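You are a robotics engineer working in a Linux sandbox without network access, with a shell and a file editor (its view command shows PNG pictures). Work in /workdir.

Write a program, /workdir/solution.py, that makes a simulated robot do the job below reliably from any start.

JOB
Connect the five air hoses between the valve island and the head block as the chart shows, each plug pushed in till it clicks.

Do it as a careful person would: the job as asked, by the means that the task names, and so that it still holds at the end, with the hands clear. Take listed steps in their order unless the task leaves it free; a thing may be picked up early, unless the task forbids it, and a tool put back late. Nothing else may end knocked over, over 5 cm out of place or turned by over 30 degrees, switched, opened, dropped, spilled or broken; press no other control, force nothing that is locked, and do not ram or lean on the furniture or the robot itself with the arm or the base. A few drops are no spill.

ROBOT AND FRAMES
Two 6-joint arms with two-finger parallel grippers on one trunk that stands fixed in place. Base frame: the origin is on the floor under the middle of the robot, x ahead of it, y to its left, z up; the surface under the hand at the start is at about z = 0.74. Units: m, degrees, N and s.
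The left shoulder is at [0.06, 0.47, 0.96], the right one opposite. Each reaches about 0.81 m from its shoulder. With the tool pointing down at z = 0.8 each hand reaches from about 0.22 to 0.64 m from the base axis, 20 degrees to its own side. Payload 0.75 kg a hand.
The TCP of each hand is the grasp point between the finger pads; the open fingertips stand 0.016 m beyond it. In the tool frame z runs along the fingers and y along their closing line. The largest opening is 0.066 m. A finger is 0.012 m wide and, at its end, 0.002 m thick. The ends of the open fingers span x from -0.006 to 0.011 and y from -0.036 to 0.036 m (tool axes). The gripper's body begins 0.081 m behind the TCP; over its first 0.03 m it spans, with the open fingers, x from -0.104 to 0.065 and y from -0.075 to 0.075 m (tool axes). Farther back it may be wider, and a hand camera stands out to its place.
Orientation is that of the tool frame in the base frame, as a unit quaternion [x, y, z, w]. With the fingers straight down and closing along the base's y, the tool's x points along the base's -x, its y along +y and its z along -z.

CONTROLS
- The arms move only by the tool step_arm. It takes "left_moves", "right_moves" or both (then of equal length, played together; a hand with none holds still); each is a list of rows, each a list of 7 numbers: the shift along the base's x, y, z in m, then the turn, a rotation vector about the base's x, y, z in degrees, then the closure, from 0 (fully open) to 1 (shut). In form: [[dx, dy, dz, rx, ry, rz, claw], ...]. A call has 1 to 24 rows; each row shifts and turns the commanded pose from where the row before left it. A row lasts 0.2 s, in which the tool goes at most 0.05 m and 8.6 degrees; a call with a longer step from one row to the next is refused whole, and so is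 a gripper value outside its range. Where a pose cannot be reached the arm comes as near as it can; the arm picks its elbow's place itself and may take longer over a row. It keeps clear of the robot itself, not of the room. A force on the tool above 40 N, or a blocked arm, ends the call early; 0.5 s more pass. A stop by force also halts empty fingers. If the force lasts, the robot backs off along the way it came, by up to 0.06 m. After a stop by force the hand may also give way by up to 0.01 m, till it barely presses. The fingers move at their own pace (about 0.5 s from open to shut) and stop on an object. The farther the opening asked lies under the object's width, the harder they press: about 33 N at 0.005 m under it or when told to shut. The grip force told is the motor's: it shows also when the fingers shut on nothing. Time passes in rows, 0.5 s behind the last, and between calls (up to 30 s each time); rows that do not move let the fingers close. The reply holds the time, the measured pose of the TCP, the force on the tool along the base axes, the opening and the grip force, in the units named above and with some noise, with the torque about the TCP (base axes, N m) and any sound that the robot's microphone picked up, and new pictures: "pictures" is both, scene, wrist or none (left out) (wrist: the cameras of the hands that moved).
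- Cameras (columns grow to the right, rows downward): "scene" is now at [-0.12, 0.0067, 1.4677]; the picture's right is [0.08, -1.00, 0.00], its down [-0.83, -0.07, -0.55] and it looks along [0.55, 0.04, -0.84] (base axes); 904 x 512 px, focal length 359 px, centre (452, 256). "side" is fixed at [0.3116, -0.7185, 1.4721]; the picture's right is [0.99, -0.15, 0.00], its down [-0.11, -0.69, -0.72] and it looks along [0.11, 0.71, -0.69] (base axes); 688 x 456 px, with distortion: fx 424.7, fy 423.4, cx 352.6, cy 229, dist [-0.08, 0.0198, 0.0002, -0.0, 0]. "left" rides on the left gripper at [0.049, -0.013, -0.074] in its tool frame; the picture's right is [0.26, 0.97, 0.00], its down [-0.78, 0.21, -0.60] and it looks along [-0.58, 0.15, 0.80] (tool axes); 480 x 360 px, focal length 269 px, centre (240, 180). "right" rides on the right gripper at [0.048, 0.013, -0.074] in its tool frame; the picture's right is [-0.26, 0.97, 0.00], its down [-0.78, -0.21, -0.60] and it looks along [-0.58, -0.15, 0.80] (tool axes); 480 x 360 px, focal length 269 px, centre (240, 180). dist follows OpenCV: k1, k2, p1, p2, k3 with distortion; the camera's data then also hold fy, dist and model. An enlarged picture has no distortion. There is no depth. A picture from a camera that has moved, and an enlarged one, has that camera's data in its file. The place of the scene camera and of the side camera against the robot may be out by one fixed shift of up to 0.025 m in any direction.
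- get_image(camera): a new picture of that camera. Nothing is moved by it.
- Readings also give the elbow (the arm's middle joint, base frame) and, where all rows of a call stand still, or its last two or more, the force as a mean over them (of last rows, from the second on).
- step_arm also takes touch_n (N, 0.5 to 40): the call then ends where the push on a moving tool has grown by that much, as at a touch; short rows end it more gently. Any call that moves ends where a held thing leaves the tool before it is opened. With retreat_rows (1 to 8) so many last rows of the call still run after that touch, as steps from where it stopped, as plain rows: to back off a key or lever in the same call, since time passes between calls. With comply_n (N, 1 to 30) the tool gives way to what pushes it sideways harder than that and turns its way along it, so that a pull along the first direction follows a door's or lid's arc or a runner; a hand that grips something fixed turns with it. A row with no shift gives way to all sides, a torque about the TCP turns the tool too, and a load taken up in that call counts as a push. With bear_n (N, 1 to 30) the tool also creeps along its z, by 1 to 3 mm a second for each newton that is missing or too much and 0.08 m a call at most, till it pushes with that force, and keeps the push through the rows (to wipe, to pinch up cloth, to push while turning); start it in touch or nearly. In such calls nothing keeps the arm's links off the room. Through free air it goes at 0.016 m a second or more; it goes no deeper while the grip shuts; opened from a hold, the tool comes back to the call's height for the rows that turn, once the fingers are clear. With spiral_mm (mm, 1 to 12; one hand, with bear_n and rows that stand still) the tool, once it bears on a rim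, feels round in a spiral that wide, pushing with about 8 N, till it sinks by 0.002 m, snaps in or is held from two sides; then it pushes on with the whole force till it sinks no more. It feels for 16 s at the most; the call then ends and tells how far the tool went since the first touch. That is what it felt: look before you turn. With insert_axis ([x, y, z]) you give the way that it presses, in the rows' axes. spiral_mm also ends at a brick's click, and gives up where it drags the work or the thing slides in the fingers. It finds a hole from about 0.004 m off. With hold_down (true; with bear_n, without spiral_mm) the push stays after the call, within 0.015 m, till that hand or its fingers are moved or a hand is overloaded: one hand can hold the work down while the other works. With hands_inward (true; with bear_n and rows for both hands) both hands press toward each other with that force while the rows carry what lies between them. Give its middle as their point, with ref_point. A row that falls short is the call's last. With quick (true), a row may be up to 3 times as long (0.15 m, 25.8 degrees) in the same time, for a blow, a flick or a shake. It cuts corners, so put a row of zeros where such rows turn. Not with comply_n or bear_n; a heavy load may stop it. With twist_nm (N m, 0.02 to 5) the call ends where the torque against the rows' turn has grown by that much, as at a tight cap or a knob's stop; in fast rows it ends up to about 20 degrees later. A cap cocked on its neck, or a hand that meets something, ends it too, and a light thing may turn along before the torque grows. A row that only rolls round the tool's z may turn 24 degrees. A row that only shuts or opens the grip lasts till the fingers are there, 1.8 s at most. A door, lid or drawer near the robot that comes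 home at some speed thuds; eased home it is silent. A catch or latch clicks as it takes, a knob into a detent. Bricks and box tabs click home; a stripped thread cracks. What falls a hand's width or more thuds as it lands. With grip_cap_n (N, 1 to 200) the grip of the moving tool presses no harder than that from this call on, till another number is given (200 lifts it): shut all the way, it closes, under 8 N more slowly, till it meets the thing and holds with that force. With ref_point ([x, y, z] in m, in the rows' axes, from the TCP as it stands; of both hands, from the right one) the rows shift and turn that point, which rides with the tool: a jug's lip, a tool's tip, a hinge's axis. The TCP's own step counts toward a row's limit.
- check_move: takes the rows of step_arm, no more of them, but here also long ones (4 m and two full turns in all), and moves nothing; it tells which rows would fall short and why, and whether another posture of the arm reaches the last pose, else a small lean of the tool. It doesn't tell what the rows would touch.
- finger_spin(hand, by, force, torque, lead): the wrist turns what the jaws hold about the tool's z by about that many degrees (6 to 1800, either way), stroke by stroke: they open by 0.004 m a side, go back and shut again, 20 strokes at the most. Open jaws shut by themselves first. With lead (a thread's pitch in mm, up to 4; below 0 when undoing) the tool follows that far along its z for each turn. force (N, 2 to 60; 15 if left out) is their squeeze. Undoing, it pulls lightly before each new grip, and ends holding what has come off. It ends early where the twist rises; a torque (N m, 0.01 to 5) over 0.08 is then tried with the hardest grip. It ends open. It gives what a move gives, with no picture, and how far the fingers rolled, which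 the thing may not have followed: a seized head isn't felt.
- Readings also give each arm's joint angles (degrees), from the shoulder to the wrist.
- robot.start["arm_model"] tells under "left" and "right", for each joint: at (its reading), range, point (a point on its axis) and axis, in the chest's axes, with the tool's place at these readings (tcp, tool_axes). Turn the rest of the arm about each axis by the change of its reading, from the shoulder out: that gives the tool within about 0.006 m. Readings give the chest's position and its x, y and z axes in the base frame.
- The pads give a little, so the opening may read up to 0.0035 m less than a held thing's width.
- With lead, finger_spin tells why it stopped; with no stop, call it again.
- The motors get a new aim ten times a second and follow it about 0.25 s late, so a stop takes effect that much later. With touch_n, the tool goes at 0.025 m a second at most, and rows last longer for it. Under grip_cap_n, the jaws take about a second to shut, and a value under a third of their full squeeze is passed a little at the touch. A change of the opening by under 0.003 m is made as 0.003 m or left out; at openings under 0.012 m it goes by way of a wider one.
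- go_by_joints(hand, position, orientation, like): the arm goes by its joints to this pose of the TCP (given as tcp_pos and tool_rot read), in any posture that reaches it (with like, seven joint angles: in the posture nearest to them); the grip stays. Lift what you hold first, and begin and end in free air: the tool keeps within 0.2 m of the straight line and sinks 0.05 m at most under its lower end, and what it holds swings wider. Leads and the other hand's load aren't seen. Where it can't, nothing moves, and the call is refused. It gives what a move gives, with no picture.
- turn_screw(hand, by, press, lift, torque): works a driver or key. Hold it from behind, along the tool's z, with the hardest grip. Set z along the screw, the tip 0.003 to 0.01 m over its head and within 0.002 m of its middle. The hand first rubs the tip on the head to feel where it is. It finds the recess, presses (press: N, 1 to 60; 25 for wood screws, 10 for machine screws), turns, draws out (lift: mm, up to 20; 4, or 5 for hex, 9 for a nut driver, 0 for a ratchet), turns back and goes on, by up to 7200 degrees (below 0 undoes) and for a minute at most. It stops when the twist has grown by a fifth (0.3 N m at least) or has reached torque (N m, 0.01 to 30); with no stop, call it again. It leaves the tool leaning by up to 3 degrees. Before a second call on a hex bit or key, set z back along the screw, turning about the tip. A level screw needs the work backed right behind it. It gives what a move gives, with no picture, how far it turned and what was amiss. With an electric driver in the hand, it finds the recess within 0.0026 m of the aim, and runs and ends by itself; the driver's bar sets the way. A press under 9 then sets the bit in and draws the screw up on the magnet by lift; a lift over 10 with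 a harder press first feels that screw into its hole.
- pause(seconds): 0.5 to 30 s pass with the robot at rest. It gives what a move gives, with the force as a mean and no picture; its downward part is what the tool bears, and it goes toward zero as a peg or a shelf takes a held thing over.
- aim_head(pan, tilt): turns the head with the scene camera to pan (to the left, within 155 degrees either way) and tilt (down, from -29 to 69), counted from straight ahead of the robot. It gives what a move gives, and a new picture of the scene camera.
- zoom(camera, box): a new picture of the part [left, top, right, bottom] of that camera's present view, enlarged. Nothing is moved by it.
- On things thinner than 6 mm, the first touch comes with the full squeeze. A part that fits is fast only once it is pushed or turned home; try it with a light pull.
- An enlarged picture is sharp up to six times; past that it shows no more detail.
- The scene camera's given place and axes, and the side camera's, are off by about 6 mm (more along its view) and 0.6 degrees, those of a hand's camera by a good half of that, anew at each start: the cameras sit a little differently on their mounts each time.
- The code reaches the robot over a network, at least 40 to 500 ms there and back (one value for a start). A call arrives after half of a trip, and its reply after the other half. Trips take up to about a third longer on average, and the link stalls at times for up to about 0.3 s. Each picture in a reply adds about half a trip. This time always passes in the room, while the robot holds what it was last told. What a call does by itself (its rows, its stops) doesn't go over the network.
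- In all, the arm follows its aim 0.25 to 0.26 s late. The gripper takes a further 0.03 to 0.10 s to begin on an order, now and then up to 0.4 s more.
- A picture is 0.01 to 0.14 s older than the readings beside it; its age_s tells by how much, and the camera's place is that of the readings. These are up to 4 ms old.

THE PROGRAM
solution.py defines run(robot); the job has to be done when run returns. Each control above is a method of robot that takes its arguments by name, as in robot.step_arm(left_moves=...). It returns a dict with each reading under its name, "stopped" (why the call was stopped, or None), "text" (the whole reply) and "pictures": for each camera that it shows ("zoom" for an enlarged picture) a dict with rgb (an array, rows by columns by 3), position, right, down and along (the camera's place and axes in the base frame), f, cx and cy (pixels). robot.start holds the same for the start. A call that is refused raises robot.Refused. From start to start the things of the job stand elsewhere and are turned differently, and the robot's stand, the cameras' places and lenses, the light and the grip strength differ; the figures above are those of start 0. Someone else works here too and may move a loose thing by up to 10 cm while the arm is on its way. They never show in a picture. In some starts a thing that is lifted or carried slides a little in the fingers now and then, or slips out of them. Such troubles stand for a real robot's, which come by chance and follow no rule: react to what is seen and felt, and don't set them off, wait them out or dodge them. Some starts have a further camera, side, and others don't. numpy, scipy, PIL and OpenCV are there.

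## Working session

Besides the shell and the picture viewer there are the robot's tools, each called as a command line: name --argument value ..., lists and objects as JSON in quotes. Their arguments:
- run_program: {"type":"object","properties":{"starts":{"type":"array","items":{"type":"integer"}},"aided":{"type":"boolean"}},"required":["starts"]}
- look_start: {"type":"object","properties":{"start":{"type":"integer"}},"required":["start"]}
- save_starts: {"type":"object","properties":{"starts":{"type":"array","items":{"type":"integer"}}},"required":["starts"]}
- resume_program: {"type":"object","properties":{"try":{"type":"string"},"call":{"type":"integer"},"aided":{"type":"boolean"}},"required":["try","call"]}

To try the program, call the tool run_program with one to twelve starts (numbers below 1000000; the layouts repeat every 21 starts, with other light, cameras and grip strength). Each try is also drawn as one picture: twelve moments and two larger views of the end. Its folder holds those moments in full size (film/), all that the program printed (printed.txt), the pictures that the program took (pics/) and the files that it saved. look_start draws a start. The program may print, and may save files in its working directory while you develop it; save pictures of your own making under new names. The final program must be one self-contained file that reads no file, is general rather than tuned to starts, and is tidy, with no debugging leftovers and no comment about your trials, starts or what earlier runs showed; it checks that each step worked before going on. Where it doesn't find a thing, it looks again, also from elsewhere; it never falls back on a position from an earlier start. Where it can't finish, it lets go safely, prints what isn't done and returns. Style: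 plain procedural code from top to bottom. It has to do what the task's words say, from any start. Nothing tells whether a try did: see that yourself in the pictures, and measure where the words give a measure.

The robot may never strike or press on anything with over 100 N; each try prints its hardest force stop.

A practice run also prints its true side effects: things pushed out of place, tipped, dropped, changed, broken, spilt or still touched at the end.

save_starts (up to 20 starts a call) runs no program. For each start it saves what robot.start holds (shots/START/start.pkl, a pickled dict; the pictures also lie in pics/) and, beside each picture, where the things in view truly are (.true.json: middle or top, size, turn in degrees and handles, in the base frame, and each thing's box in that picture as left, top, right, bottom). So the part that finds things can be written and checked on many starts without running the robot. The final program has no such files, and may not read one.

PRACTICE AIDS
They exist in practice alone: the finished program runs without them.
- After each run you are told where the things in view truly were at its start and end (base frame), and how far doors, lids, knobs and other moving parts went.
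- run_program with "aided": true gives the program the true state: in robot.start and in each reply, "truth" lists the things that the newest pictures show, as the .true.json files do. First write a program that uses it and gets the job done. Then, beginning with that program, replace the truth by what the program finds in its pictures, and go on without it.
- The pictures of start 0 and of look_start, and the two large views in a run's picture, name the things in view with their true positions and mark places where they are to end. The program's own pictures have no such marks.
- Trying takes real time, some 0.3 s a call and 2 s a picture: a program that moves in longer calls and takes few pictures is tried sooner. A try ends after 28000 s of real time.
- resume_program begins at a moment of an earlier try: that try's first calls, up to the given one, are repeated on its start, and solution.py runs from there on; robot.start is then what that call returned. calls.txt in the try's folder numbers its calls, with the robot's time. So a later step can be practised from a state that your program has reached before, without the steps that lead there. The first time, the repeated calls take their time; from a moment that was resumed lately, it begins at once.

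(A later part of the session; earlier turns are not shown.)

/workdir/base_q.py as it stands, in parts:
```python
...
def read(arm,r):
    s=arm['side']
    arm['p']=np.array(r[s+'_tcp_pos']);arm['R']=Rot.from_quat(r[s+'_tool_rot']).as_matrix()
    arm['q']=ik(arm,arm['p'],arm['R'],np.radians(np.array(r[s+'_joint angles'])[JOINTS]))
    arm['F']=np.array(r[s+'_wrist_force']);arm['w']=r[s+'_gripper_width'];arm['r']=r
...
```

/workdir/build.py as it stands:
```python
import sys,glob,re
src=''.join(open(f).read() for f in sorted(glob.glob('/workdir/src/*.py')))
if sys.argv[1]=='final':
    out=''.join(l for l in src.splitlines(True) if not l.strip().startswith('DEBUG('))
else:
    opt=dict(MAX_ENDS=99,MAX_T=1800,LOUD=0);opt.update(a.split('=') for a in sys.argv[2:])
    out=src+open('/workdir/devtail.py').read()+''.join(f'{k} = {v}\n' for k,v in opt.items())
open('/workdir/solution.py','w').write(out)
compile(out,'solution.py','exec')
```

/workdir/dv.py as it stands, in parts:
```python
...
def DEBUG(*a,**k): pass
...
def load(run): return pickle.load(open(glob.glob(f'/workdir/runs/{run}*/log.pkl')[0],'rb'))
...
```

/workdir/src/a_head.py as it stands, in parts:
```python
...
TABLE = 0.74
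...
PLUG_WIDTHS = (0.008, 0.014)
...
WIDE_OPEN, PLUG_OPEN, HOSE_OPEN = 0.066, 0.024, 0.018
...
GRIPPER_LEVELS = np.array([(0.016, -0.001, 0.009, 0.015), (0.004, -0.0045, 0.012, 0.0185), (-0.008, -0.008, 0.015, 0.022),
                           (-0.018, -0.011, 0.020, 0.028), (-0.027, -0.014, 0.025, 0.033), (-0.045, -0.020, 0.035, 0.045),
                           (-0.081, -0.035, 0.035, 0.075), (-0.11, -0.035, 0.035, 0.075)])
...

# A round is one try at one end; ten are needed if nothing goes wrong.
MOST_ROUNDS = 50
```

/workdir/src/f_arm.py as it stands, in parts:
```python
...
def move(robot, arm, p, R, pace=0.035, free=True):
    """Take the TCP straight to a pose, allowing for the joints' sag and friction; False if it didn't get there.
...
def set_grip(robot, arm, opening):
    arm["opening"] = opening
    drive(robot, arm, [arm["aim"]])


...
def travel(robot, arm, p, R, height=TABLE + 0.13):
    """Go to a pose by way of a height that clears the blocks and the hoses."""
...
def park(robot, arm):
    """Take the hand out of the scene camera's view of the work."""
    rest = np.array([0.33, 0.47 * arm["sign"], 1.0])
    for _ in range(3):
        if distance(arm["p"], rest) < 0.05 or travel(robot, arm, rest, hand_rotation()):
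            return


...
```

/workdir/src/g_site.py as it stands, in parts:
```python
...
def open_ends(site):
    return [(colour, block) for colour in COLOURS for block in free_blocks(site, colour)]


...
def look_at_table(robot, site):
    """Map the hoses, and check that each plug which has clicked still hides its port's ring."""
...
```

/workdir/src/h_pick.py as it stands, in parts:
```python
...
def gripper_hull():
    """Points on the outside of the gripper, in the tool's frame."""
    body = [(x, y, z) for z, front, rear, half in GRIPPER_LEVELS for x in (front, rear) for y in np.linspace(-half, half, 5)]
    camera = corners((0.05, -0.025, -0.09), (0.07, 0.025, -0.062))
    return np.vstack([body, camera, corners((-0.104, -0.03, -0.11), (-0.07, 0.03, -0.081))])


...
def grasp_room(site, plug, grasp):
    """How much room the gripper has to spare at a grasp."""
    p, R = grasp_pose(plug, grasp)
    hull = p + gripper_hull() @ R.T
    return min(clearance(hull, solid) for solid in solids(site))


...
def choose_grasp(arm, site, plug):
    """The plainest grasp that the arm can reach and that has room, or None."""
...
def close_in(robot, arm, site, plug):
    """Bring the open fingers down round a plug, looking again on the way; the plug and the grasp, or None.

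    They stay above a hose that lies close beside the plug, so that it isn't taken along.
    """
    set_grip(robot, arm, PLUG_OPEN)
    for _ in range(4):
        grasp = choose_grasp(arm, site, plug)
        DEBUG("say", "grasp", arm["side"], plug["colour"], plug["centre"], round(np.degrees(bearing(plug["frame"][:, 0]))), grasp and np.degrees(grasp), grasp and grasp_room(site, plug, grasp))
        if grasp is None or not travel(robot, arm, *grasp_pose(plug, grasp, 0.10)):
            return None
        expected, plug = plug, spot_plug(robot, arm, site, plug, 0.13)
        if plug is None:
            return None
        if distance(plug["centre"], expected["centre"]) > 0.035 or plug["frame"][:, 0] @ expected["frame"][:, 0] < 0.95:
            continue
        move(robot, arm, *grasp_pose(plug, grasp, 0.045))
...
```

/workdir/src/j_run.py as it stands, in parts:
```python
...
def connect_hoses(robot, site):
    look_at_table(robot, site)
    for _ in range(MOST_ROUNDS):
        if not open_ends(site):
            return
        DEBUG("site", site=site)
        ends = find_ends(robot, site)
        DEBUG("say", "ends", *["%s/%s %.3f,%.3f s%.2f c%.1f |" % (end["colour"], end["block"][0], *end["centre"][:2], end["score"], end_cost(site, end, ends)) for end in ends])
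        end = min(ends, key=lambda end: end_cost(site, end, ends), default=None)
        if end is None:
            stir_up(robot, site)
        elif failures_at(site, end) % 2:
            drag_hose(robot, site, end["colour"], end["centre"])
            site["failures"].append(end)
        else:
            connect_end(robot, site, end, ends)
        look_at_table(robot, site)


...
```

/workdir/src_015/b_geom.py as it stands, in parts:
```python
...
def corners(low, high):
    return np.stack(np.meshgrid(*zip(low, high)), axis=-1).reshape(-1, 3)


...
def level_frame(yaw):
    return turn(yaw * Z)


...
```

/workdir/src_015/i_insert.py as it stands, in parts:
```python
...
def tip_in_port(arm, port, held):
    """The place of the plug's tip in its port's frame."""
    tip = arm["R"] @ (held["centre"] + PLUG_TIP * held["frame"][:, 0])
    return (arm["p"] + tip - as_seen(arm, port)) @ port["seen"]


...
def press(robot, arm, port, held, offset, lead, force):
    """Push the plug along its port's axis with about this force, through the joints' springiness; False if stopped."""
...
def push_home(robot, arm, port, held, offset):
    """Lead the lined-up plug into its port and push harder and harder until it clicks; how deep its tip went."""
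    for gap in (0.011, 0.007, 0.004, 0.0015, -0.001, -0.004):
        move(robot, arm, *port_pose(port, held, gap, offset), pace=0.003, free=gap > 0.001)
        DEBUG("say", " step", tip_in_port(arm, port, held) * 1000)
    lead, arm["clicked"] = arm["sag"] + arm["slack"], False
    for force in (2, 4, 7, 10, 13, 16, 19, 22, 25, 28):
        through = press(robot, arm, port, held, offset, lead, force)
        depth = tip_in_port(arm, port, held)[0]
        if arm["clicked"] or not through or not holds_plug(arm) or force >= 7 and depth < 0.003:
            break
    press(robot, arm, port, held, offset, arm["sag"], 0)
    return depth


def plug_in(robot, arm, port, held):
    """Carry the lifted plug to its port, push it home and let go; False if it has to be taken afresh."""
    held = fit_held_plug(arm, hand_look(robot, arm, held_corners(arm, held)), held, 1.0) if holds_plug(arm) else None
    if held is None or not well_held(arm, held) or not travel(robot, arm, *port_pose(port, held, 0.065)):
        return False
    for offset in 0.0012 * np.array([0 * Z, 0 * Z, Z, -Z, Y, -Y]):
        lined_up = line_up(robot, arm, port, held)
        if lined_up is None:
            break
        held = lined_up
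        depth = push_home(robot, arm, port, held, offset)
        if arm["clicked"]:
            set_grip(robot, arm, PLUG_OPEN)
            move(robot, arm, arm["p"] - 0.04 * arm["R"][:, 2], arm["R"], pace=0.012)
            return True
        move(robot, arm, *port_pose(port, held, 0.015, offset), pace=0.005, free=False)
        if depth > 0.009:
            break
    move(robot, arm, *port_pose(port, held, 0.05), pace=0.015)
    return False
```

```bash
cd /workdir; export OMP_NUM_THREADS=1; cat > t22.py <<'E'
from dv import *
import re
# per insertion: depth at snap, force, depth after release of force, true x
for run in sys.argv[1:]:
    L,E=load(run)
    tr=open(glob.glob(f'/workdir/runs/{run}*/trace.txt')[0]).read().split('\n')
    P=[]
    for l in tr:
        w=l.split()
        if len(w)<3: continue
        if w[2]=='press':
            m=[float(x) for x in re.findall(r'-?\d+\.?\d*',l.split('press')[1])]
            P.append((int(w[0]),m[0],m[1],m[2],m[3],m[4:7],'snap' in l))
        if w[2]=='DONE':
            n=int(w[0]);col=w[3];blk=w[4]
            i=max(k for k,p in enumerate(P) if p[6])
            nxt=[e for e in L[n:] if 'truth' in e and e['call'][1].get('camera')=='scene']
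            x=[t['centre'] for t in nxt[0]['truth'] if t['name']==col+' plug' and t['centre'][2]>.77 and (t['centre'][1]>-0.02+(0.1 if 0 else 0))==(blk=='valve')] if nxt else []
            print(run[-2:],col[:3],blk[0],'F',P[i][1],'before %.1f snap %.1f rel %.1f'%(P[i-1][2],P[i][2],P[i+1][2]),'f',P[i][5],P[i+1][5],[c[0] for c in x], '<<<' if x and x[0][0]<.52 else '')
            P=[]
E
python3 t22.py 015_start60 015_start63 015_start64 015_start66 015_start67 015_start70 015_start72
```

```text
60 yel h F 16.0 before 9.5 snap 12.6 rel 12.7 f [-16.3, 0.6, -0.9] [-0.2, 0.1, -1.5] [0.519] <<<
60 blu v F 16.0 before 9.4 snap 13.8 rel 13.4 f [-19.7, -1.5, -0.9] [-3.4, 1.7, -0.1] [0.52] 
60 bla v F 19.0 before 9.6 snap 13.6 rel 13.4 f [-22.9, 9.2, -1.9] [4.5, -6.5, 2.3] [0.52] 
60 gre v F 16.0 before 8.8 snap 13.5 rel 13.2 f [-16.6, 1.9, 1.3] [1.8, -4.6, 1.2] [0.52] 
60 gre h F 16.0 before 8.7 snap 13.3 rel 12.9 f [-18.4, 0.6, -1.3] [-0.1, -1.3, -1.7] [0.52] 
60 yel v F 16.0 before 9.6 snap 13.9 rel 13.5 f [-17.5, 1.6, -2.0] [-6.4, 5.4, -3.2] [0.52] 
60 bla h F 16.0 before 9.4 snap 13.4 rel 13.4 f [-16.9, 0.0, 0.1] [0.4, 0.0, -1.5] [0.52] 
60 red h F 19.0 before 9.9 snap 14.0 rel 13.7 f [-22.7, -3.4, -2.2] [1.2, 0.1, -1.6] [0.52] 
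60 red v F 19.0 before 10.1 snap 13.9 rel 13.4 f [-24.2, 0.5, -1.8] [-4.3, 1.6, -1.7] [0.52] 
60 blu h F 16.0 before 9.7 snap 13.5 rel 13.5 f [-22.7, -6.5, 0.2] [-0.6, -1.5, 2.1] [0.52] 
63 yel v F 19.0 before 8.6 snap 12.6 rel 12.7 f [-20.9, 4.2, -3.2] [-6.8, 6.5, -1.1] [0.52] 
63 blu h F 16.0 before 7.8 snap 13.2 rel 12.9 f [-11.4, 5.1, -2.2] [-0.6, -2.8, -4.7] [0.52] 
63 yel h F 19.0 before 9.2 snap 13.0 rel 12.9 f [-24.3, -0.6, -1.5] [-0.3, 0.3, 1.4] [0.52] 
63 gre h F 19.0 before 8.9 snap 13.0 rel 12.7 f [-19.6, 3.2, 0.2] [-2.6, -3.6, -3.3] [0.519] <<<
63 gre v F 13.0 before 7.9 snap 12.5 rel 12.6 f [-13.1, -2.5, 1.0] [-2.1, 4.8, -1.8] [0.52] 
63 red v F 16.0 before 8.3 snap 12.2 rel 12.3 f [-18.2, -0.5, -3.0] [-2.4, 1.5, -0.5] [0.52] 
63 blu v F 16.0 before 8.7 snap 12.7 rel 12.8 f [-18.1, -1.0, -2.0] [1.1, -0.2, -2.4] [0.52] 
63 bla v F 16.0 before 8.7 snap 12.9 rel 12.9 f [-12.1, -2.0, -1.5] [-1.8, 2.2, -0.2] [0.52] 
63 bla h F 19.0 before 8.6 snap 13.0 rel 12.8 f [-19.8, 1.0, -3.8] [-2.7, -2.8, -4.3] [0.52] 
63 red h F 16.0 before 9.0 snap 13.4 rel 13.3 f [-21.6, -2.3, -2.0] [-2.7, -2.4, -1.6] [0.52] 
64 blu h F 19.0 before 9.7 snap 13.5 rel 13.4 f [-14.9, -4.8, -4.1] [-1.5, -2.1, -2.8] [] 
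64 yel v F 19.0 before 9.2 snap 13.1 rel 12.7 f [-21.6, -2.3, -4.2] [-2.4, 0.9, -1.9] [0.52] 
64 bla h F 16.0 before 8.7 snap 11.8 rel 12.4 f [-18.0, -0.6, -3.2] [0.3, 1.2, -1.6] [0.519] <<<
64 bla v F 19.0 before 8.8 snap 12.8 rel 12.4 f [-20.2, 1.3, -3.8] [0.4, -0.2, -1.5] [0.52] 
64 gre v F 16.0 before 8.3 snap 12.6 rel 12.3 f [-14.3, -2.7, -4.3] [-1.8, 2.4, -3.0] [0.52] 
64 blu v F 19.0 before 10.0 snap 13.1 rel 12.9 f [-21.8, -2.0, -2.0] [-2.4, 1.6, -2.6] [0.52, 0.52] 
64 gre h F 16.0 before 8.6 snap 12.6 rel 12.5 f [-17.2, -2.5, -4.0] [0.5, 0.9, -2.0] [0.52] 
64 red h F 19.0 before 9.7 snap 13.4 rel 13.1 f [-21.8, -8.7, -1.2] [0.7, 0.6, -0.6] [] 
64 red v F 19.0 before 9.2 snap 13.0 rel 12.9 f [-21.1, 0.1, -3.4] [-2.2, -0.5, -0.2] [0.52, 0.52] 
64 yel h F 16.0 before 8.8 snap 12.9 rel 13.1 f [-16.9, 0.8, -2.9] [-0.5, -0.4, -1.8] [0.52] 
66 gre h F 19.0 before 8.4 snap 12.8 rel 12.7 f [-19.9, 1.4, -4.5] [-0.4, -0.3, -0.4] [0.52] 
66 gre v F 16.0 before 8.7 snap 12.7 rel 12.5 f [-23.2, 6.2, -0.8] [-2.4, 4.6, -1.6] [0.52] 
66 blu h F 19.0 before 8.9 snap 13.1 rel 12.6 f [-19.2, -2.4, -2.6] [0.3, 0.2, -3.8] [0.52] 
66 blu v F 16.0 before 8.5 snap 13.1 rel 12.9 f [-13.4, -4.7, -3.7] [-1.1, 1.5, -4.3] [0.52] 
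66 bla v F 16.0 before 9.2 snap 12.9 rel 13.1 f [-17.1, 4.3, -3.3] [-6.3, 7.3, -2.2] [0.52] 
66 red h F 22.0 before 9.1 snap 13.4 rel 12.4 f [-23.5, -2.7, -5.0] [-3.8, -4.0, -3.5] [0.52] 
66 red v F 19.0 before 9.2 snap 13.2 rel 13.0 f [-24.1, 0.4, -1.4] [-4.9, 4.3, -2.8] [0.52] 
66 yel v F 16.0 before 8.4 snap 13.1 rel 12.9 f [-20.0, 2.0, -3.1] [-4.6, 3.1, -3.7] [0.52] 
66 yel h F 19.0 before 8.8 snap 12.1 rel 11.9 f [-17.2, 2.4, -4.6] [0.6, -0.3, -6.5] [0.519] <<<
66 bla h F 19.0 before 9.1 snap 12.7 rel 12.5 f [-23.1, 1.8, -3.9] [-0.2, -0.1, -2.9] [0.52] 
67 gre h F 16.0 before 8.8 snap 13.3 rel 13.2 f [-20.7, -1.5, -0.4] [-1.1, -1.5, -1.4] [0.52] 
67 yel v F 19.0 before 8.6 snap 13.0 rel 13.1 f [-20.4, 4.4, -4.5] [1.6, -0.8, -2.6] [0.52] 
67 gre v F 19.0 before 8.8 snap 12.9 rel 13.1 f [-22.0, 6.7, -2.5] [0.0, 0.9, 0.3] [0.52] 
67 yel h F 16.0 before 8.8 snap 12.5 rel 12.9 f [-16.5, 0.9, -2.0] [-0.8, -0.5, 0.4] [0.52] 
67 bla v F 16.0 before 8.2 snap 11.3 rel 12.0 f [-19.5, 7.4, -2.4] [3.4, -3.0, 0.2] [0.519] <<<
67 bla h F 16.0 before 8.8 snap 13.1 rel 13.1 f [-18.3, -1.7, -1.4] [-1.9, -0.8, 0.0] [0.52] 
67 blu h F 16.0 before 9.0 snap 13.1 rel 13.0 f [-20.9, -5.1, -0.4] [-6.4, -7.7, -1.6] [0.52] 
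67 blu v F 19.0 before 9.0 snap 12.8 rel 12.8 f [-23.8, 2.0, -2.8] [0.3, 1.9, -4.7] [0.52] 
67 red v F 19.0 before 9.2 snap 12.9 rel 13.0 f [-21.5, -0.7, -2.3] [0.6, 0.1, -2.6] [0.52] 
67 red h F 19.0 before 9.0 snap 13.0 rel 12.9 f [-19.3, -1.0, -0.5] [-2.1, -2.6, -2.0] [0.52] 
70 blu h F 19.0 before 8.9 snap 13.2 rel 13.0 f [-19.3, -3.2, -3.4] [6.8, 7.4, -3.8] [0.52] 
70 bla v F 19.0 before 9.2 snap 13.4 rel 13.0 f [-19.7, 5.8, -0.6] [-1.1, 0.3, -1.0] [0.52] 
70 bla h F 19.0 before 9.9 snap 13.6 rel 13.2 f [-21.9, 1.7, -3.4] [-1.3, -0.2, -4.5] [0.52] 
70 blu v F 16.0 before 9.5 snap 12.8 rel 13.1 f [-18.1, -0.7, -2.7] [-1.7, 1.5, -0.5] [0.52] 
70 yel v F 16.0 before 9.0 snap 13.3 rel 13.0 f [-21.0, 4.0, 0.7] [-4.8, 4.8, -2.6] [0.52] 
70 yel h F 16.0 before 9.3 snap 13.1 rel 12.9 f [-21.0, 0.6, 0.1] [-1.6, -0.9, -2.3] [0.52] 
70 gre h F 16.0 before 9.1 snap 13.4 rel 13.1 f [-20.0, -1.5, 0.1] [-5.6, -5.6, 0.0] [0.52] 
70 gre v F 16.0 before 8.6 snap 12.2 rel 12.2 f [-17.6, 3.3, -2.5] [-0.7, 1.5, -1.7] [0.519] <<<
70 red h F 16.0 before 8.8 snap 13.0 rel 13.4 f [-17.1, 0.2, -3.2] [1.8, 0.2, -3.2] [0.52] 
70 red v F 16.0 before 9.4 snap 13.3 rel 13.4 f [-19.6, -0.4, 0.5] [-4.2, 2.8, 1.0] [0.52] 
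72 gre h F 16.0 before 8.7 snap 12.9 rel 12.8 f [-21.8, -3.1, -0.8] [-1.1, -2.6, -2.1] [0.52] 
72 yel v F 16.0 before 9.4 snap 13.1 rel 13.1 f [-23.4, 5.4, 0.4] [-3.2, 4.4, -3.6] [0.52] 
72 gre v F 13.0 before 8.5 snap 12.9 rel 13.0 f [-18.0, 3.8, 0.4] [-2.9, 2.6, -0.9] [0.52] 
72 blu v F 16.0 before 8.2 snap 12.3 rel 12.3 f [-18.4, 1.1, -2.2] [0.4, -0.4, -2.2] [0.52] 
72 blu h F 16.0 before 7.8 snap 12.0 rel 12.2 f [-18.5, -3.5, -2.9] [-5.6, -7.4, -2.0] [0.52] 
72 bla v F 16.0 before 8.4 snap 12.5 rel 12.8 f [-18.9, 7.7, -1.8] [-4.5, 5.3, 0.2] [0.519] <<<
72 bla h F 19.0 before 9.2 snap 13.1 rel 13.0 f [-20.4, 1.2, -3.7] [3.2, 2.2, -4.2] [0.52] 
72 red v F 19.0 before 9.3 snap 13.1 rel 13.2 f [-22.8, -2.0, -0.1] [-1.8, 1.0, -0.7] [0.52] 
72 red h F 16.0 before 9.2 snap 13.4 rel 13.4 f [-23.6, -3.3, -1.5] [-6.5, -6.2, 0.1] [0.52] 
72 yel h F 13.0 before 7.8 snap 11.7 rel 11.8 f [-15.2, -1.6, 0.7] [-1.3, 0.6, -0.8] [0.519] <<<
```

```bash
cd /workdir; export OMP_NUM_THREADS=1; awk '$1>=468 && $1<=490' runs/015_start69/trace.txt | cut -c1-200; cat t20.py; cat resume.py; python3 tr.py 016_start69
```

```text
 469  918.0 ends red/v 0.495,0.146 s0.70 c3.5 |
 470  923.8 grasp left red [0.495 0.146 0.747] 66 [  0.  22. -12.] -0.0016633972224266518
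 473  929.5    truth red [0.52, -0.11, 0.78] yaw 90.0 tilt 90 blue [0.52, 0.134, 0.78] yaw -87.0 tilt 89 blue [0.52, -0.068, 0.78] yaw 88.0 tilt 89
 473  929.5  lying 1.35 [0.501 0.136 0.745] [ 2.472  0.526 -2.224] [7.483 8.42  0.155]
 473  929.5  cover 0.0
 475  933.3    truth red [0.52, -0.11, 0.78] yaw 90.0 tilt 90 blue [0.52, 0.134, 0.78] yaw -93.0 tilt 91 blue [0.52, -0.068, 0.78] yaw 88.0 tilt 89
 475  933.3  lying 1.45 [0.499 0.137 0.746] [-0.566 -1.578  1.788] [8.922 7.932 0.345]
 475  933.3  cover 0.0
 475  933.3 grasp left red [0.499 0.137 0.746] 58 [ 20.  10. -24.] -0.001215492840431845
 479  941.5    truth red [0.52, -0.11, 0.78] yaw 90.0 tilt 90 blue [0.52, 0.134, 0.78] yaw -94.0 tilt 91 blue [0.52, -0.068, 0.78] yaw 88.0 tilt 89
 479  941.5  lying 1.23 [0.505 0.139 0.732] [  6.871   4.259 -14.651] [ 3.049 11.398 -0.413]
 479  941.5  cover 0.0
 481  945.4    truth red [0.52, -0.11, 0.78] yaw 90.0 tilt 90 blue [0.519, 0.134, 0.778] yaw -103.0 tilt 97 blue [0.52, -0.068, 0.78] yaw 88.0 tilt 89
 481  945.4  lying 1.11 [0.502 0.141 0.731] [ 2.64  -0.002 -0.639] [ 6.615  8.861 -0.009]
 481  945.4  cover 0.05
 482  948.8 STOP stopped in row 5 (left hand): the force on the tool passed its limit at 44 N (the readings are from after the stop); the commanded pose is now the mea [0.48  0.133 0.788]
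 483  948.8    truth red [0.52, -0.11, 0.78] yaw 90.0 tilt 90 blue [0.518, 0.132, 0.776] yaw -106.0 tilt 103 blue [0.52, -0.068, 0.78] yaw 88.0 tilt 89
 483  948.8  lying 0.81 [0.503 0.145 0.736] [1.191 3.61  4.745] [-0.246 13.051 -0.747]
 483  948.8 red valve 3
 486  955.7 ends red/v 0.495,0.145 s0.70 c4.5 |
 486  955.7 DRAG red [0.495 0.145 0.747] ('left', array([0.472, 0.098, 0.747]))
 490  966.6    truth red [0.52, -0.11, 0.78] yaw 90.0 tilt 90 blue [0.518, 0.134, 0.779] yaw -94.0 tilt 92 blue [0.52, -0.068, 0.78] yaw 88.0 tilt 89
# offline planner view: run:n ...
from dv import *
import time
class Fake:
    def __init__(s,pic): s.pic=pic
    def zoom(s,**k): return {'pictures':{'zoom':s.pic}}
ims=[]
for a in sys.argv[1:]:
    run,n=a.split(':');L,E=load(run);n=min(tables(L),key=lambda m:abs(m-int(n)))
    site=[ev for ev in E if ev['kind']=='site'][0]['site'];site['view']={**L[0]['pics']['scene'],'rgb':np.zeros((512,904,3))}
    for l in open(glob.glob(f'runs/{run}*/trace.txt')[0]):
        w=l.split()
        if len(w)>4 and w[2]=='DONE' and int(w[0])<=n: site['hoses'][w[3]][w[4]].update(clicked=True)
    for m in (tables(L)[0],n):
        pic={**L[m]['pics']['zoom'],'rgb':rgb(L[m])};look_at_table(Fake(pic),site)
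    finds=[plug for colour in COLOURS if free_blocks(site, colour) for plug in find_plugs(site["plan"], colour)]
    ends=loose_ends(site,finds);ends.sort(key=lambda e:end_cost(site,e,ends[:]) if 0 else 0)
    print(a,*["%s/%s %.2f,%.2f s%.1f c%.1f |" % (end["colour"][:3], end["block"][0], *end["centre"][:2], end["score"], end_cost(site, end, ends)) for end in ends])
    im=(255*(pic['rgb']/255.)**.7).astype('uint8');P=lambda p:tuple(project({**pic,'position':pic['position']+site['scene_shift']},p).astype(int))
    best=min(ends,key=lambda e:end_cost(site,e,ends),default=None)
    for end in ends:
        cv2.circle(im,P(end['centre']),14,(255,0,255),1+2*(end is best))
    for end in [best] if best else []:
        for h in find_holds(site['plan'],end['colour']): cv2.circle(im,P(h['centre']),1,(255,255,255),-1)
        for k in range(3):
            t=time.time();c=choose_hold(site,end['colour'],end['centre'])
            if c:
                arm,h,g=c;cv2.line(im,P(h['centre']-.012*h['frame'][:,1]),P(h['centre']+.012*h['frame'][:,1]),(0,255,255),2)
                arm['p']=h['centre'];sp=free_spots(site,arm,end['colour'],end['centre'],.09)
                if len(sp): cv2.arrowedLine(im,P(h['centre']),P(sp[0]),(255,255,255),1)
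                print('   ',arm['side'],h['centre'],round(float(h['clutter']),2),np.degrees(g),sp[:1],round(time.time()-t,1))
    ims.append(im[20:430,60:840])
mont(ims,2,780)
# resume.py run:n ... [MAX_T=..]: dev build that goes on from the rounds that begin at about these calls
from dv import *
import base64,subprocess
R={}
for a in [a for a in sys.argv[1:] if ':' in a]:
    run,n=a.split(':');L,E=load(run);T=tables(L) if 'site' not in [ev['kind'] for ev in E[:1]] else [ev['n'] for ev in E if ev['kind']=='site']
    n=min(T,key=lambda m:abs(m-int(n)))
    S=[ev for ev in E if ev['kind']=='site' and ev['n']<=n];site=S[-1]['site']
    if S[-1]['n']!=n:
        for l in open(glob.glob(f'runs/{run}*/trace.txt')[0]):
            w=l.split()
            if len(w)>4 and w[2]=='DONE' and int(w[0])<=n: site['hoses'][w[3]][w[4]].update(clicked=True,connected=True)
        for arm in site['arms'].values():
            read_arm(arm,next(x for x in L[n::-1] if arm['side']+'_gripper_width' in x))
            mv=[ev for ev in E if ev['kind']=='move' and ev['side']==arm['side'] and ev['n']<=n][-1]
            arm.update(sag=mv['sag'],slack=np.zeros(6),aim=inverse(arm,mv['p'],mv['R'],arm['at'])+mv['sag'],opening=PLUG_OPEN);arm['camera']['rgb']=None
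        m=tables(L)[0];pic={**L[m]['pics']['zoom'],'rgb':rgb(L[m])};pic['position']=pic['position']+site['scene_shift']
        for B in site['blocks'].values(): B['bare_ring']=np.median([find_ring(pic,p['colour'],p['place'],B['frame'],.01)[1] for p in B['ports']])
    site['failures']=[];site['plan']=None
    n=next(x['n'] for x in L[n::-1] if 't' in x);R[L[n]['t']]=base64.b64encode(pickle.dumps(site)).decode()
    print(run,'call',n,'t',L[n]['t'],open_ends(site))
subprocess.run(['python3','build.py','dev']+[a for a in sys.argv[1:] if '=' in a])
open('solution.py','a').write('RESUME = %r\n'%R)
== 016_start69
2 t919 e1 g(redL 0.49,0.15 y66 0/22/-12).. g(redL 0.50,0.14 y58 20/10/-24). l1.09 C0.09 <STOP stopped in row 4 (left hand):> l.83
19 t958 e1 DRAG(red 0.495 0.145 0.747 'left',   0.472, 0.098, 0.747 ) w2.5 LAY
46 t1006 e1 g(redL 0.44,0.20 y60 0/22/0).
55 t1028 e1 DRAG(red 0.444 0.197 0.747 'left',   0.407, 0.1 , 0.747 ) w2.7 LAY
83 t1078 ok redL
```

```bash
cd /workdir; export OMP_NUM_THREADS=1; cp -r src src_017; python3 - <<'E'
import re
def sub(f,a,b):
    s=open(f).read(); assert s.count(a)==1,(f,a,s.count(a)); open(f,'w').write(s.replace(a,b))
sub('src/h_pick.py','''    """Points on the outside of the gripper, in the tool's frame."""
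    body = [(x, y, z) for z, front, rear, half in GRIPPER_LEVELS for x in (front, rear) for y in np.linspace(-half, half, 5)]
    camera = corners((0.05, -0.025, -0.09), (0.07, 0.025, -0.062))
    return np.vstack([body, camera, corners((-0.104, -0.03, -0.11), (-0.07, 0.03, -0.081))])
''','''    """Points that fill the gripper, in the tool's frame."""
    z, front, rear, half = np.linspace(GRIPPER_LEVELS[:-1], GRIPPER_LEVELS[1:], 3).reshape(-1, 4).T
    body = np.broadcast_arrays(np.linspace(front, rear, 4)[:, None], np.linspace(-half, half, 7), z)
    camera = corners((0.05, -0.025, -0.09), (0.07, 0.025, -0.062))
    motor = corners((-0.104, -0.03, -0.11), (-0.07, 0.03, -0.081))
    return np.vstack([np.stack(body, axis=-1).reshape(-1, 3), camera, motor])
''')
sub('src/i_insert.py','''    press(robot, arm, port, held, offset, arm["sag"], 0)
    return depth

''','''    if arm["clicked"]:
        press(robot, arm, port, held, offset, lead, SEATING_FORCE)
    press(robot, arm, port, held, offset, arm["sag"], 0)
    return depth


def let_go(robot, arm):
    set_grip(robot, arm, PLUG_OPEN)
    move(robot, arm, arm["p"] - 0.04 * arm["R"][:, 2], arm["R"], pace=0.012)

''')
sub('src/i_insert.py','''            set_grip(robot, arm, PLUG_OPEN)
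            move(robot, arm, arm["p"] - 0.04 * arm["R"][:, 2], arm["R"], pace=0.012)
            return True
''','''            port["grip"] = arm["p"], arm["R"], held, offset
            let_go(robot, arm)
            return True
''')
s=open('src/i_insert.py').read()
s+='''

def press_again(robot, arm, port):
    """Grip a seated plug as it was gripped last and push it; how far it still went in."""
    p, R, held, offset = port["grip"]
    if not travel(robot, arm, p - 0.04 * R[:, 2], R, TABLE + 0.08):
        return 0.0
    for back, pace in ((0.02, 0.01), (0.008, 0.005), (0.0, 0.004)):
        move(robot, arm, p - back * R[:, 2], R, pace=pace, free=back > 0)
    before = tip_in_port(arm, port, held)[0]
    set_grip(robot, arm, 0.0)
    DEBUG("say", " regrip", (arm["p"] - p) * 1000, arm["width"])
    if PLUG_WIDTHS[0] < arm["width"] < PLUG_WIDTHS[1]:
        for force in (SEATING_FORCE / 2, SEATING_FORCE, 0):
            press(robot, arm, port, held, offset, arm["sag"], force)
    gain = tip_in_port(arm, port, held)[0] - before
    DEBUG("say", "AGAIN", arm["side"], round(gain * 1000, 1))
    let_go(robot, arm)
    return gain


def secure_plugs(robot, site):
    """Push each seated plug until it gives no more, since work on the other hoses may have tugged at it."""
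    for block, arm in site["arms"].items():
        set_grip(robot, arm, PLUG_OPEN)
        for port in site["blocks"][block]["ports"]:
            for _ in range(3):
                if press_again(robot, arm, port) < 0.002:
                    break
        park(robot, arm)
'''
open('src/i_insert.py','w').write(s)
sub('src/a_head.py','''# A round is one try''','''# The push (N) that takes a plug which has clicked to the bottom of its port.
SEATING_FORCE = 22

# A round is one try''')
sub('src/j_run.py','''        if not open_ends(site):
            return
        DEBUG("site", site=site)
''','''        DEBUG("site", site=site)
        if not open_ends(site):
            secure_plugs(robot, site)
            look_at_table(robot, site)
        if not open_ends(site):
            return
''')
E
python3 - <<'E'
from dv import *
print(gripper_hull().shape)
L,E=load('015_start69')
site=[ev for ev in E if ev['kind']=='site'][0]['site']
for c,h in site['hoses'].items():
    for b,p in h.items(): p['connected']=(c,b)!=('red','valve')
import time
for c,y in (((0.495,0.146,0.747),66),((0.499,0.137,0.746),58),((0.47,0.137,0.746),58),((0.45,0.137,0.746),58)):
    t=time.time()
    plug={'centre':np.array(c),'frame':level_frame(np.radians(y))}
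    g=choose_grasp(site['arms']['valve'],site,plug)
    print(grasp_room(site,plug,np.radians([20,10,-24])),grasp_room(site,plug,np.radians([0,22,-12])),g and (np.degrees(g),grasp_room(site,plug,g)),time.time()-t)
E
```

```text
(604, 3)
-0.00943438883382296 -0.01102615850805749 None 1.1390314102172852
-0.008402983482825914 -0.01202615850805749 None 1.0064961910247803
0.0016013868644847284 -0.0044439218938345975 (array([-20.,  22., -12.]), np.float64(-0.0008648525633880551)) 0.9928312301635742
0.020868958407273902 0.014105655397846441 (array([ 0., 22.,  0.]), np.float64(0.004408654781030147)) 1.0066158771514893
```

```bash
cd /workdir; export OMP_NUM_THREADS=1; python3 tr.py 015_start66; grep -n "black\|held\|STOP" runs/015_start66/trace.txt | grep -v "truth\|ends" | awk '$2>=0' | tail -60 | cut -c1-170
```

```text
== 015_start66
45 t70 ok greR
92 t155 e9 g(yelL 0.23,0.25 y90 20/22/12).. g(yelL 0.22,0.25 y86 0/0/18). l1.08 l.92 w13.4 LAY
121 t215 e9 g(yelR 0.21,-0.25 y-102 0/22/-24)... w13.6 LAY
144 t265 ok greL
187 t344 ok bluR
228 t410 ok bluL
268 t481 ok blaL
308 t551 ok redR
350 t625 ok redL
391 t695 ok yelL
431 t763 ok yelR
472 t835 e1 g(blaR 0.28,-0.25 y-120 0/22/-6)... w13.4 h(3,10 t22) h(3,8 t17) h(3,10 t23) h(2,12 t23) lined h(1,10 t15)!0.98 LAY
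505 t900 e1 g(blaR 0.44,-0.25 y-54 0/22/0)... w12.8 h(6,10 t18) lined <STOP stopped in row 2 (right hand):> miss LAY
554 t983 ok blaR
3:  10   13.9 {'red': {'valve': 0, 'head': 1}, 'blue': {'valve': 1, 'head': 0}, 'yellow': {'valve': 2, 'head': 4}, 'green': {'valve': 3, 'head': 2}, 'black': {'valve': 4,
25:  58   91.7  held 1.29 [ 2.646  0.048 13.847] [22.566  0.03 ] 0.0129 [0.637 1.294 1.106 1.072 1.227]
28:  63  101.4  held 1.25 [ 2.644 -0.079 13.893] [22.521 -0.896] 0.0129 [1.035 1.252 1.252 1.252 1.253]
31:  65  105.3  held 1.3 [ 2.817 -0.028 13.688] [22.748 -0.805] 0.0129 [1.098 1.296 1.297 1.298 1.297]
34:  67  108.7  held 1.24 [ 2.579 -0.093 14.138] [22.688 -0.823] 0.0129 [1.048 1.236 1.237 1.236 1.236]
100: 157  286.8  held 1.25 [ 3.061  0.476 11.748] [23.878  0.665] 0.0128 [0.336 1.254 1.166 1.212 1.254]
103: 162  297.3  held 1.27 [ 3.061  0.476 11.748] [23.878  0.665] 0.0128 [1.272 1.185 1.186 1.186 0.954]
106: 164  301.3  held 1.25 [ 3.061  0.476 11.748] [23.878  0.665] 0.0128 [1.248 1.174 1.172 1.173 0.99 ]
109: 166  304.7  held 1.19 [ 3.061  0.476 11.748] [23.878  0.665] 0.0128 [1.189 1.135 1.135 1.135 0.942]
138: 200  365.7  held 1.4 [ 1.462  0.045 11.987] [22.163  0.28 ] 0.0128 [0.637 1.397 1.396 1.397 1.397]
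141: 205  375.1  held 1.42 [ 1.462  0.045 11.987] [22.163  0.28 ] 0.0128 [1.416 1.307 1.272 1.27  1.271]
144: 207  379.1  held 1.42 [ 1.462  0.045 11.987] [22.163  0.28 ] 0.0128 [1.418 1.318 1.284 1.316 1.308]
147: 209  382.6  held 1.37 [ 1.462  0.045 11.987] [22.163  0.28 ] 0.0128 [1.373 1.283 1.284 1.284 1.284]
176: 241  438.2  held 1.23 [ 3.119  0.499 12.501] [21.567  0.239] 0.0128 [0.855 1.231 1.231 1.232 1.231]
179: 246  447.7  held 1.31 [ 3.119  0.499 12.501] [21.567  0.239] 0.0128 [1.313 1.223 1.224 1.224 1.223]
182: 248  451.4  held 1.28 [ 3.119  0.499 12.501] [21.567  0.239] 0.0128 [1.283 1.225 1.225 1.225 1.225]
185: 250  454.8  held 1.22 [ 3.119  0.499 12.501] [21.567  0.239] 0.0128 [1.223 1.176 1.176 1.176 1.176]
202: 269  487.8 grasp left black [0.299 0.268 0.747] 90 [ 0. 22.  0.] 0.034000000000000065
213: 281  507.7  held 1.42 [ 2.591  0.511 12.709] [22.748 -0.576] 0.0128 [0.595 1.418 1.418 1.418 1.418]
216: 286  517.3  held 1.34 [ 2.591  0.511 12.709] [22.748 -0.576] 0.0128 [1.344 1.227 1.052 1.045 1.051]
219: 288  521.2  held 1.27 [ 2.591  0.511 12.709] [22.748 -0.576] 0.0128 [1.269 1.17  1.025 1.081 1.029]
222: 290  524.7  held 1.27 [ 2.591  0.511 12.709] [22.748 -0.576] 0.0128 [1.27  1.167 1.168 1.09  1.168]
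237: 305  546.2 DONE black valve 1
250: 321  578.4  held 1.46 [ 3.     0.041 10.852] [20.925  0.447] 0.0128 [0.647 1.458 1.458 1.458 1.457]
253: 326  588.5  held 1.42 [ 3.     0.041 10.852] [20.925  0.447] 0.0128 [1.423 1.345 1.344 1.346 1.345]
256: 328  592.6  held 1.43 [ 3.     0.041 10.852] [20.925  0.447] 0.0128 [1.425 1.346 1.346 1.347 1.346]
259: 330  595.9  held 1.41 [ 3.     0.041 10.852] [20.925  0.447] 0.0128 [1.405 1.337 1.336 1.336 1.337]
289: 363  651.2  held 1.22 [ 2.282  0.53  12.67 ] [23.157 -0.241] 0.0128 [0.365 1.216 1.215 1.215 1.217]
292: 368  660.2  held 1.35 [ 2.282  0.53  12.67 ] [23.157 -0.241] 0.0128 [1.349 1.23  1.136 1.116 1.231]
295: 370  664.0  held 1.37 [ 2.282  0.53  12.67 ] [23.157 -0.241] 0.0128 [1.366 1.305 1.306 1.305 1.306]
298: 372  667.4  held 1.32 [ 2.282  0.53  12.67 ] [23.157 -0.241] 0.0128 [1.321 1.264 1.264 1.264 1.263]
327: 404  720.1  held 1.23 [ 2.927  0.484 11.961] [22.169  0.923] 0.0129 [0.646 1.229 0.998 0.993 1.23 ]
330: 409  729.3  held 1.38 [ 2.927  0.484 11.961] [22.169  0.923] 0.0128 [1.381 1.345 1.344 1.344 1.345]
333: 411  733.2  held 1.38 [ 2.927  0.484 11.961] [22.169  0.923] 0.0128 [1.382 1.373 1.372 1.372 1.373]
336: 413  736.5  held 1.38 [ 2.927  0.484 11.961] [22.169  0.923] 0.0128 [1.377 1.369 1.369 1.37  1.369]
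364: 444  790.1  held 1.36 [ 4.476 -0.127 10.302] [24.118  0.323] 0.0128 [0.665 1.357 1.313 1.075 1.356]
367: 449  800.5  held 1.38 [ 4.476 -0.127 10.302] [24.118  0.323] 0.0128 [1.383 1.349 1.35  1.35  1.349]
370: 451  804.5  held 1.36 [ 4.476 -0.127 10.302] [24.118  0.323] 0.0128 [1.364 1.329 1.329 1.33  1.329]
373: 453  807.9  held 1.35 [ 4.476 -0.127 10.302] [24.118  0.323] 0.0128 [1.348 1.32  1.32  1.32  1.32 ]
391: 473  840.4 grasp right black [ 0.28  -0.251  0.747] -120 [ 0. 22. -6.] 0.03930045671517432
402: 485  861.4  held 1.15 [ 2.937  0.533 10.185] [22.36  -1.458] 0.0134 [0.619 1.145 1.146 1.144 1.068]
405: 490  872.5  held 1.07 [2.81  0.752 8.216] [16.656 -0.588] 0.0134 [1.001 1.021 1.072 1.073 1.072]
408: 492  876.4  held 1.08 [ 2.869  0.401 10.217] [22.943 -0.993] 0.0134 [0.971 1.085 0.942 0.932 0.967]
411: 494  879.8  held 1.3 [ 1.889  0.038 12.219] [22.888 -1.098] 0.0134 [1.067 1.147 1.299 1.021 1.008]
415: 496  883.0  held 0.98 [ 1.477  0.522 10.357] [15.43   0.854] 0.0134 [0.825 0.978 0.933 0.933 0.94 ]
417: 502  895.3 black head 1
419: 506  905.8 grasp right black [ 0.437 -0.25   0.747] -54 [ 0. 22.  0.] 0.02818868447776633
430: 518  925.1  held 1.68 [5.897 0.019 9.757] [17.653  0.312] 0.0128 [0.772 1.682 1.681 1.681 1.681]
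433: 523  934.2  held 1.77 [5.897 0.019 9.757] [17.653  0.312] 0.0128 [1.773 1.621 1.622 1.62  1.621]
436: 525  938.2  held 1.78 [5.897 0.019 9.757] [17.653  0.312] 0.0128 [1.783 1.651 1.65  1.283 1.651]
439: 527  941.5  held 1.71 [5.897 0.019 9.757] [17.653  0.312] 0.0128 [1.715 1.579 1.221 1.212 1.579]
456: 543  963.5 STOP stopped in row 2 (right hand): the force on the tool passed its limit at 40 N (the readings are from after the stop); the commanded pose is now the m
460: 551  978.3 black head 2
462: 555  988.5 grasp right black [ 0.436 -0.255  0.747] -60 [ 0. 22.  0.] 0.02562886378339221
473: 567 1007.2  held 1.45 [3.13  0.293 8.861] [23.742 -1.364] 0.0128 [0.559 1.453 1.446 1.454 1.453]
476: 572 1015.9  held 1.48 [2.52  0.051 9.747] [23.254 -1.656] 0.0128 [1.338 1.477 1.054 1.476 1.061]
479: 574 1019.7  held 1.54 [2.36  0.05  9.972] [23.262 -1.582] 0.0128 [1.371 1.535 1.534 1.535 1.536]
482: 576 1022.8  held 1.51 [ 2.242  0.04  10.147] [23.118 -1.346] 0.0128 [1.367 1.508 1.485 1.485 1.506]
498: 592 1045.4 DONE black head 3
```

```bash
cd /workdir; export OMP_NUM_THREADS=1; awk '$1>=518 && $1<=551' runs/015_start66/trace.txt | cut -c1-170; python3 dv.py 015_start66 484 485 490 492 494 496 517 518 527
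```

```text
 518  925.1    truth red [0.52, 0.176, 0.78] yaw -89.0 tilt 90 red [0.52, -0.11, 0.78] yaw 90.0 tilt 90 blue [0.52, 0.134, 0.78] yaw -90.0 tilt 90
 518  925.1  held 1.68 [5.897 0.019 9.757] [17.653  0.312] 0.0128 [0.772 1.682 1.681 1.681 1.681]
 523  934.2    truth red [0.52, 0.176, 0.78] yaw -89.0 tilt 90 red [0.52, -0.11, 0.78] yaw 91.0 tilt 90 blue [0.52, 0.134, 0.78] yaw -90.0 tilt 90
 523  934.2  ring 0.32 0.69 [-1.805  3.935  0.084] [-0.204 -3.94   5.307]
 523  934.2  held 1.77 [5.897 0.019 9.757] [17.653  0.312] 0.0128 [1.773 1.621 1.622 1.62  1.621]
 525  938.2    truth red [0.52, 0.176, 0.78] yaw -89.0 tilt 90 red [0.52, -0.11, 0.78] yaw 91.0 tilt 90 blue [0.52, 0.134, 0.78] yaw -90.0 tilt 90
 525  938.2  ring 0.45 1.0 [-0.829  0.029  0.153] [-0.21  -4.031  5.241]
 525  938.2  held 1.78 [5.897 0.019 9.757] [17.653  0.312] 0.0128 [1.783 1.651 1.65  1.283 1.651]
 527  941.5    truth red [0.52, 0.176, 0.78] yaw -89.0 tilt 90 red [0.52, -0.11, 0.78] yaw 91.0 tilt 90 blue [0.52, 0.134, 0.78] yaw -90.0 tilt 90
 527  941.5  ring 0.47 0.95 [-0.216  0.327  0.153] [-0.22  -4.165  5.12 ]
 527  941.5  held 1.71 [5.897 0.019 9.757] [17.653  0.312] 0.0128 [1.715 1.579 1.221 1.212 1.579]
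 527  941.5  lined [-15.322   0.089   0.096] 0.43541559925491224
 528  944.7  step [-11.22    0.304  -1.702]
 529  946.1  step [-6.424 -0.358 -0.402]
 530  947.4  step [-4.745  0.319 -0.444]
 531  948.6  step [-2.023  0.533 -0.107]
 532  949.8  step [0.433 0.062 0.02 ]
 533  951.1  step [ 2.211  0.452 -0.723]
 534  952.3   press 2 [ 2.69   0.652 -0.759] [-8.1, -3.5, 1.7] 
 535  953.5   press 4 [ 3.212  0.746 -0.823] [-5.7, -0.5, 0.6] 
 536  954.8   press 7 [ 4.436  0.897 -0.783] [-9.4, 0.4, 0.2] 
 537  956.0   press 10 [ 6.181  0.928 -1.004] [-14.3, -1.5, -1.5] 
 538  957.3   press 13 [ 7.402  1.185 -1.167] [-15.6, 1.5, -1.9] 
 539  958.6   press 16 [ 8.58   1.306 -1.307] [-22.9, -2.1, -1.2] 
 540  959.8   press 19 [11.201  1.287 -1.469] [-18.8, 1.7, -6.2] 
 541  961.3   press 22 [11.456  1.694 -1.648] [-32.5, -2.6, -0.6] 
 542  962.5   press 25 [11.557  1.794 -1.748] [-37.6, -7.2, -1.2] 
 543  963.5 STOP stopped in row 2 (right hand): the force on the tool passed its limit at 40 N (the readings are from after the stop); the commanded pose is now the me [ 
 543  963.5   press 28 [11.13   0.575 -0.783] [-5.5, -3.8, 5.0] 
 544  964.8   press 0 [10.862  0.492 -0.734] [-12.1, -7.3, 2.6] 
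 546  968.7  lay down [ 0.434 -0.256  0.758] -65.0
 551  978.3 black head 2Traceback (most recent call last):
  File "/workdir/dv.py", line 45, in <module>
    else: ims.append(drawn(L,E,int(a)))
                     ~~~~~^^^^^^^^^^^^
  File "/workdir/dv.py", line 12, in drawn
    im=rgb(L[n]);im=(255*(im/255.)**gam).astype('uint8')
  File "/workdir/dv.py", line 9, in rgb
    def rgb(e): return cv2.imdecode(list(e['pics'].values())[0]['jpg'],cv2.IMREAD_UNCHANGED)
                                    ~~~~~~~~~~~~~~~~~~~~~~~~^^^
IndexError: list index out of range
```

View /workdir/view/a.png

```text
The path /workdir/view/a.png does not exist. Please provide a valid path.
```

```bash
cd /workdir; export OMP_NUM_THREADS=1; python3 dv.py 015_start66 480-496 513-518 527
```

```text
(no output)
```

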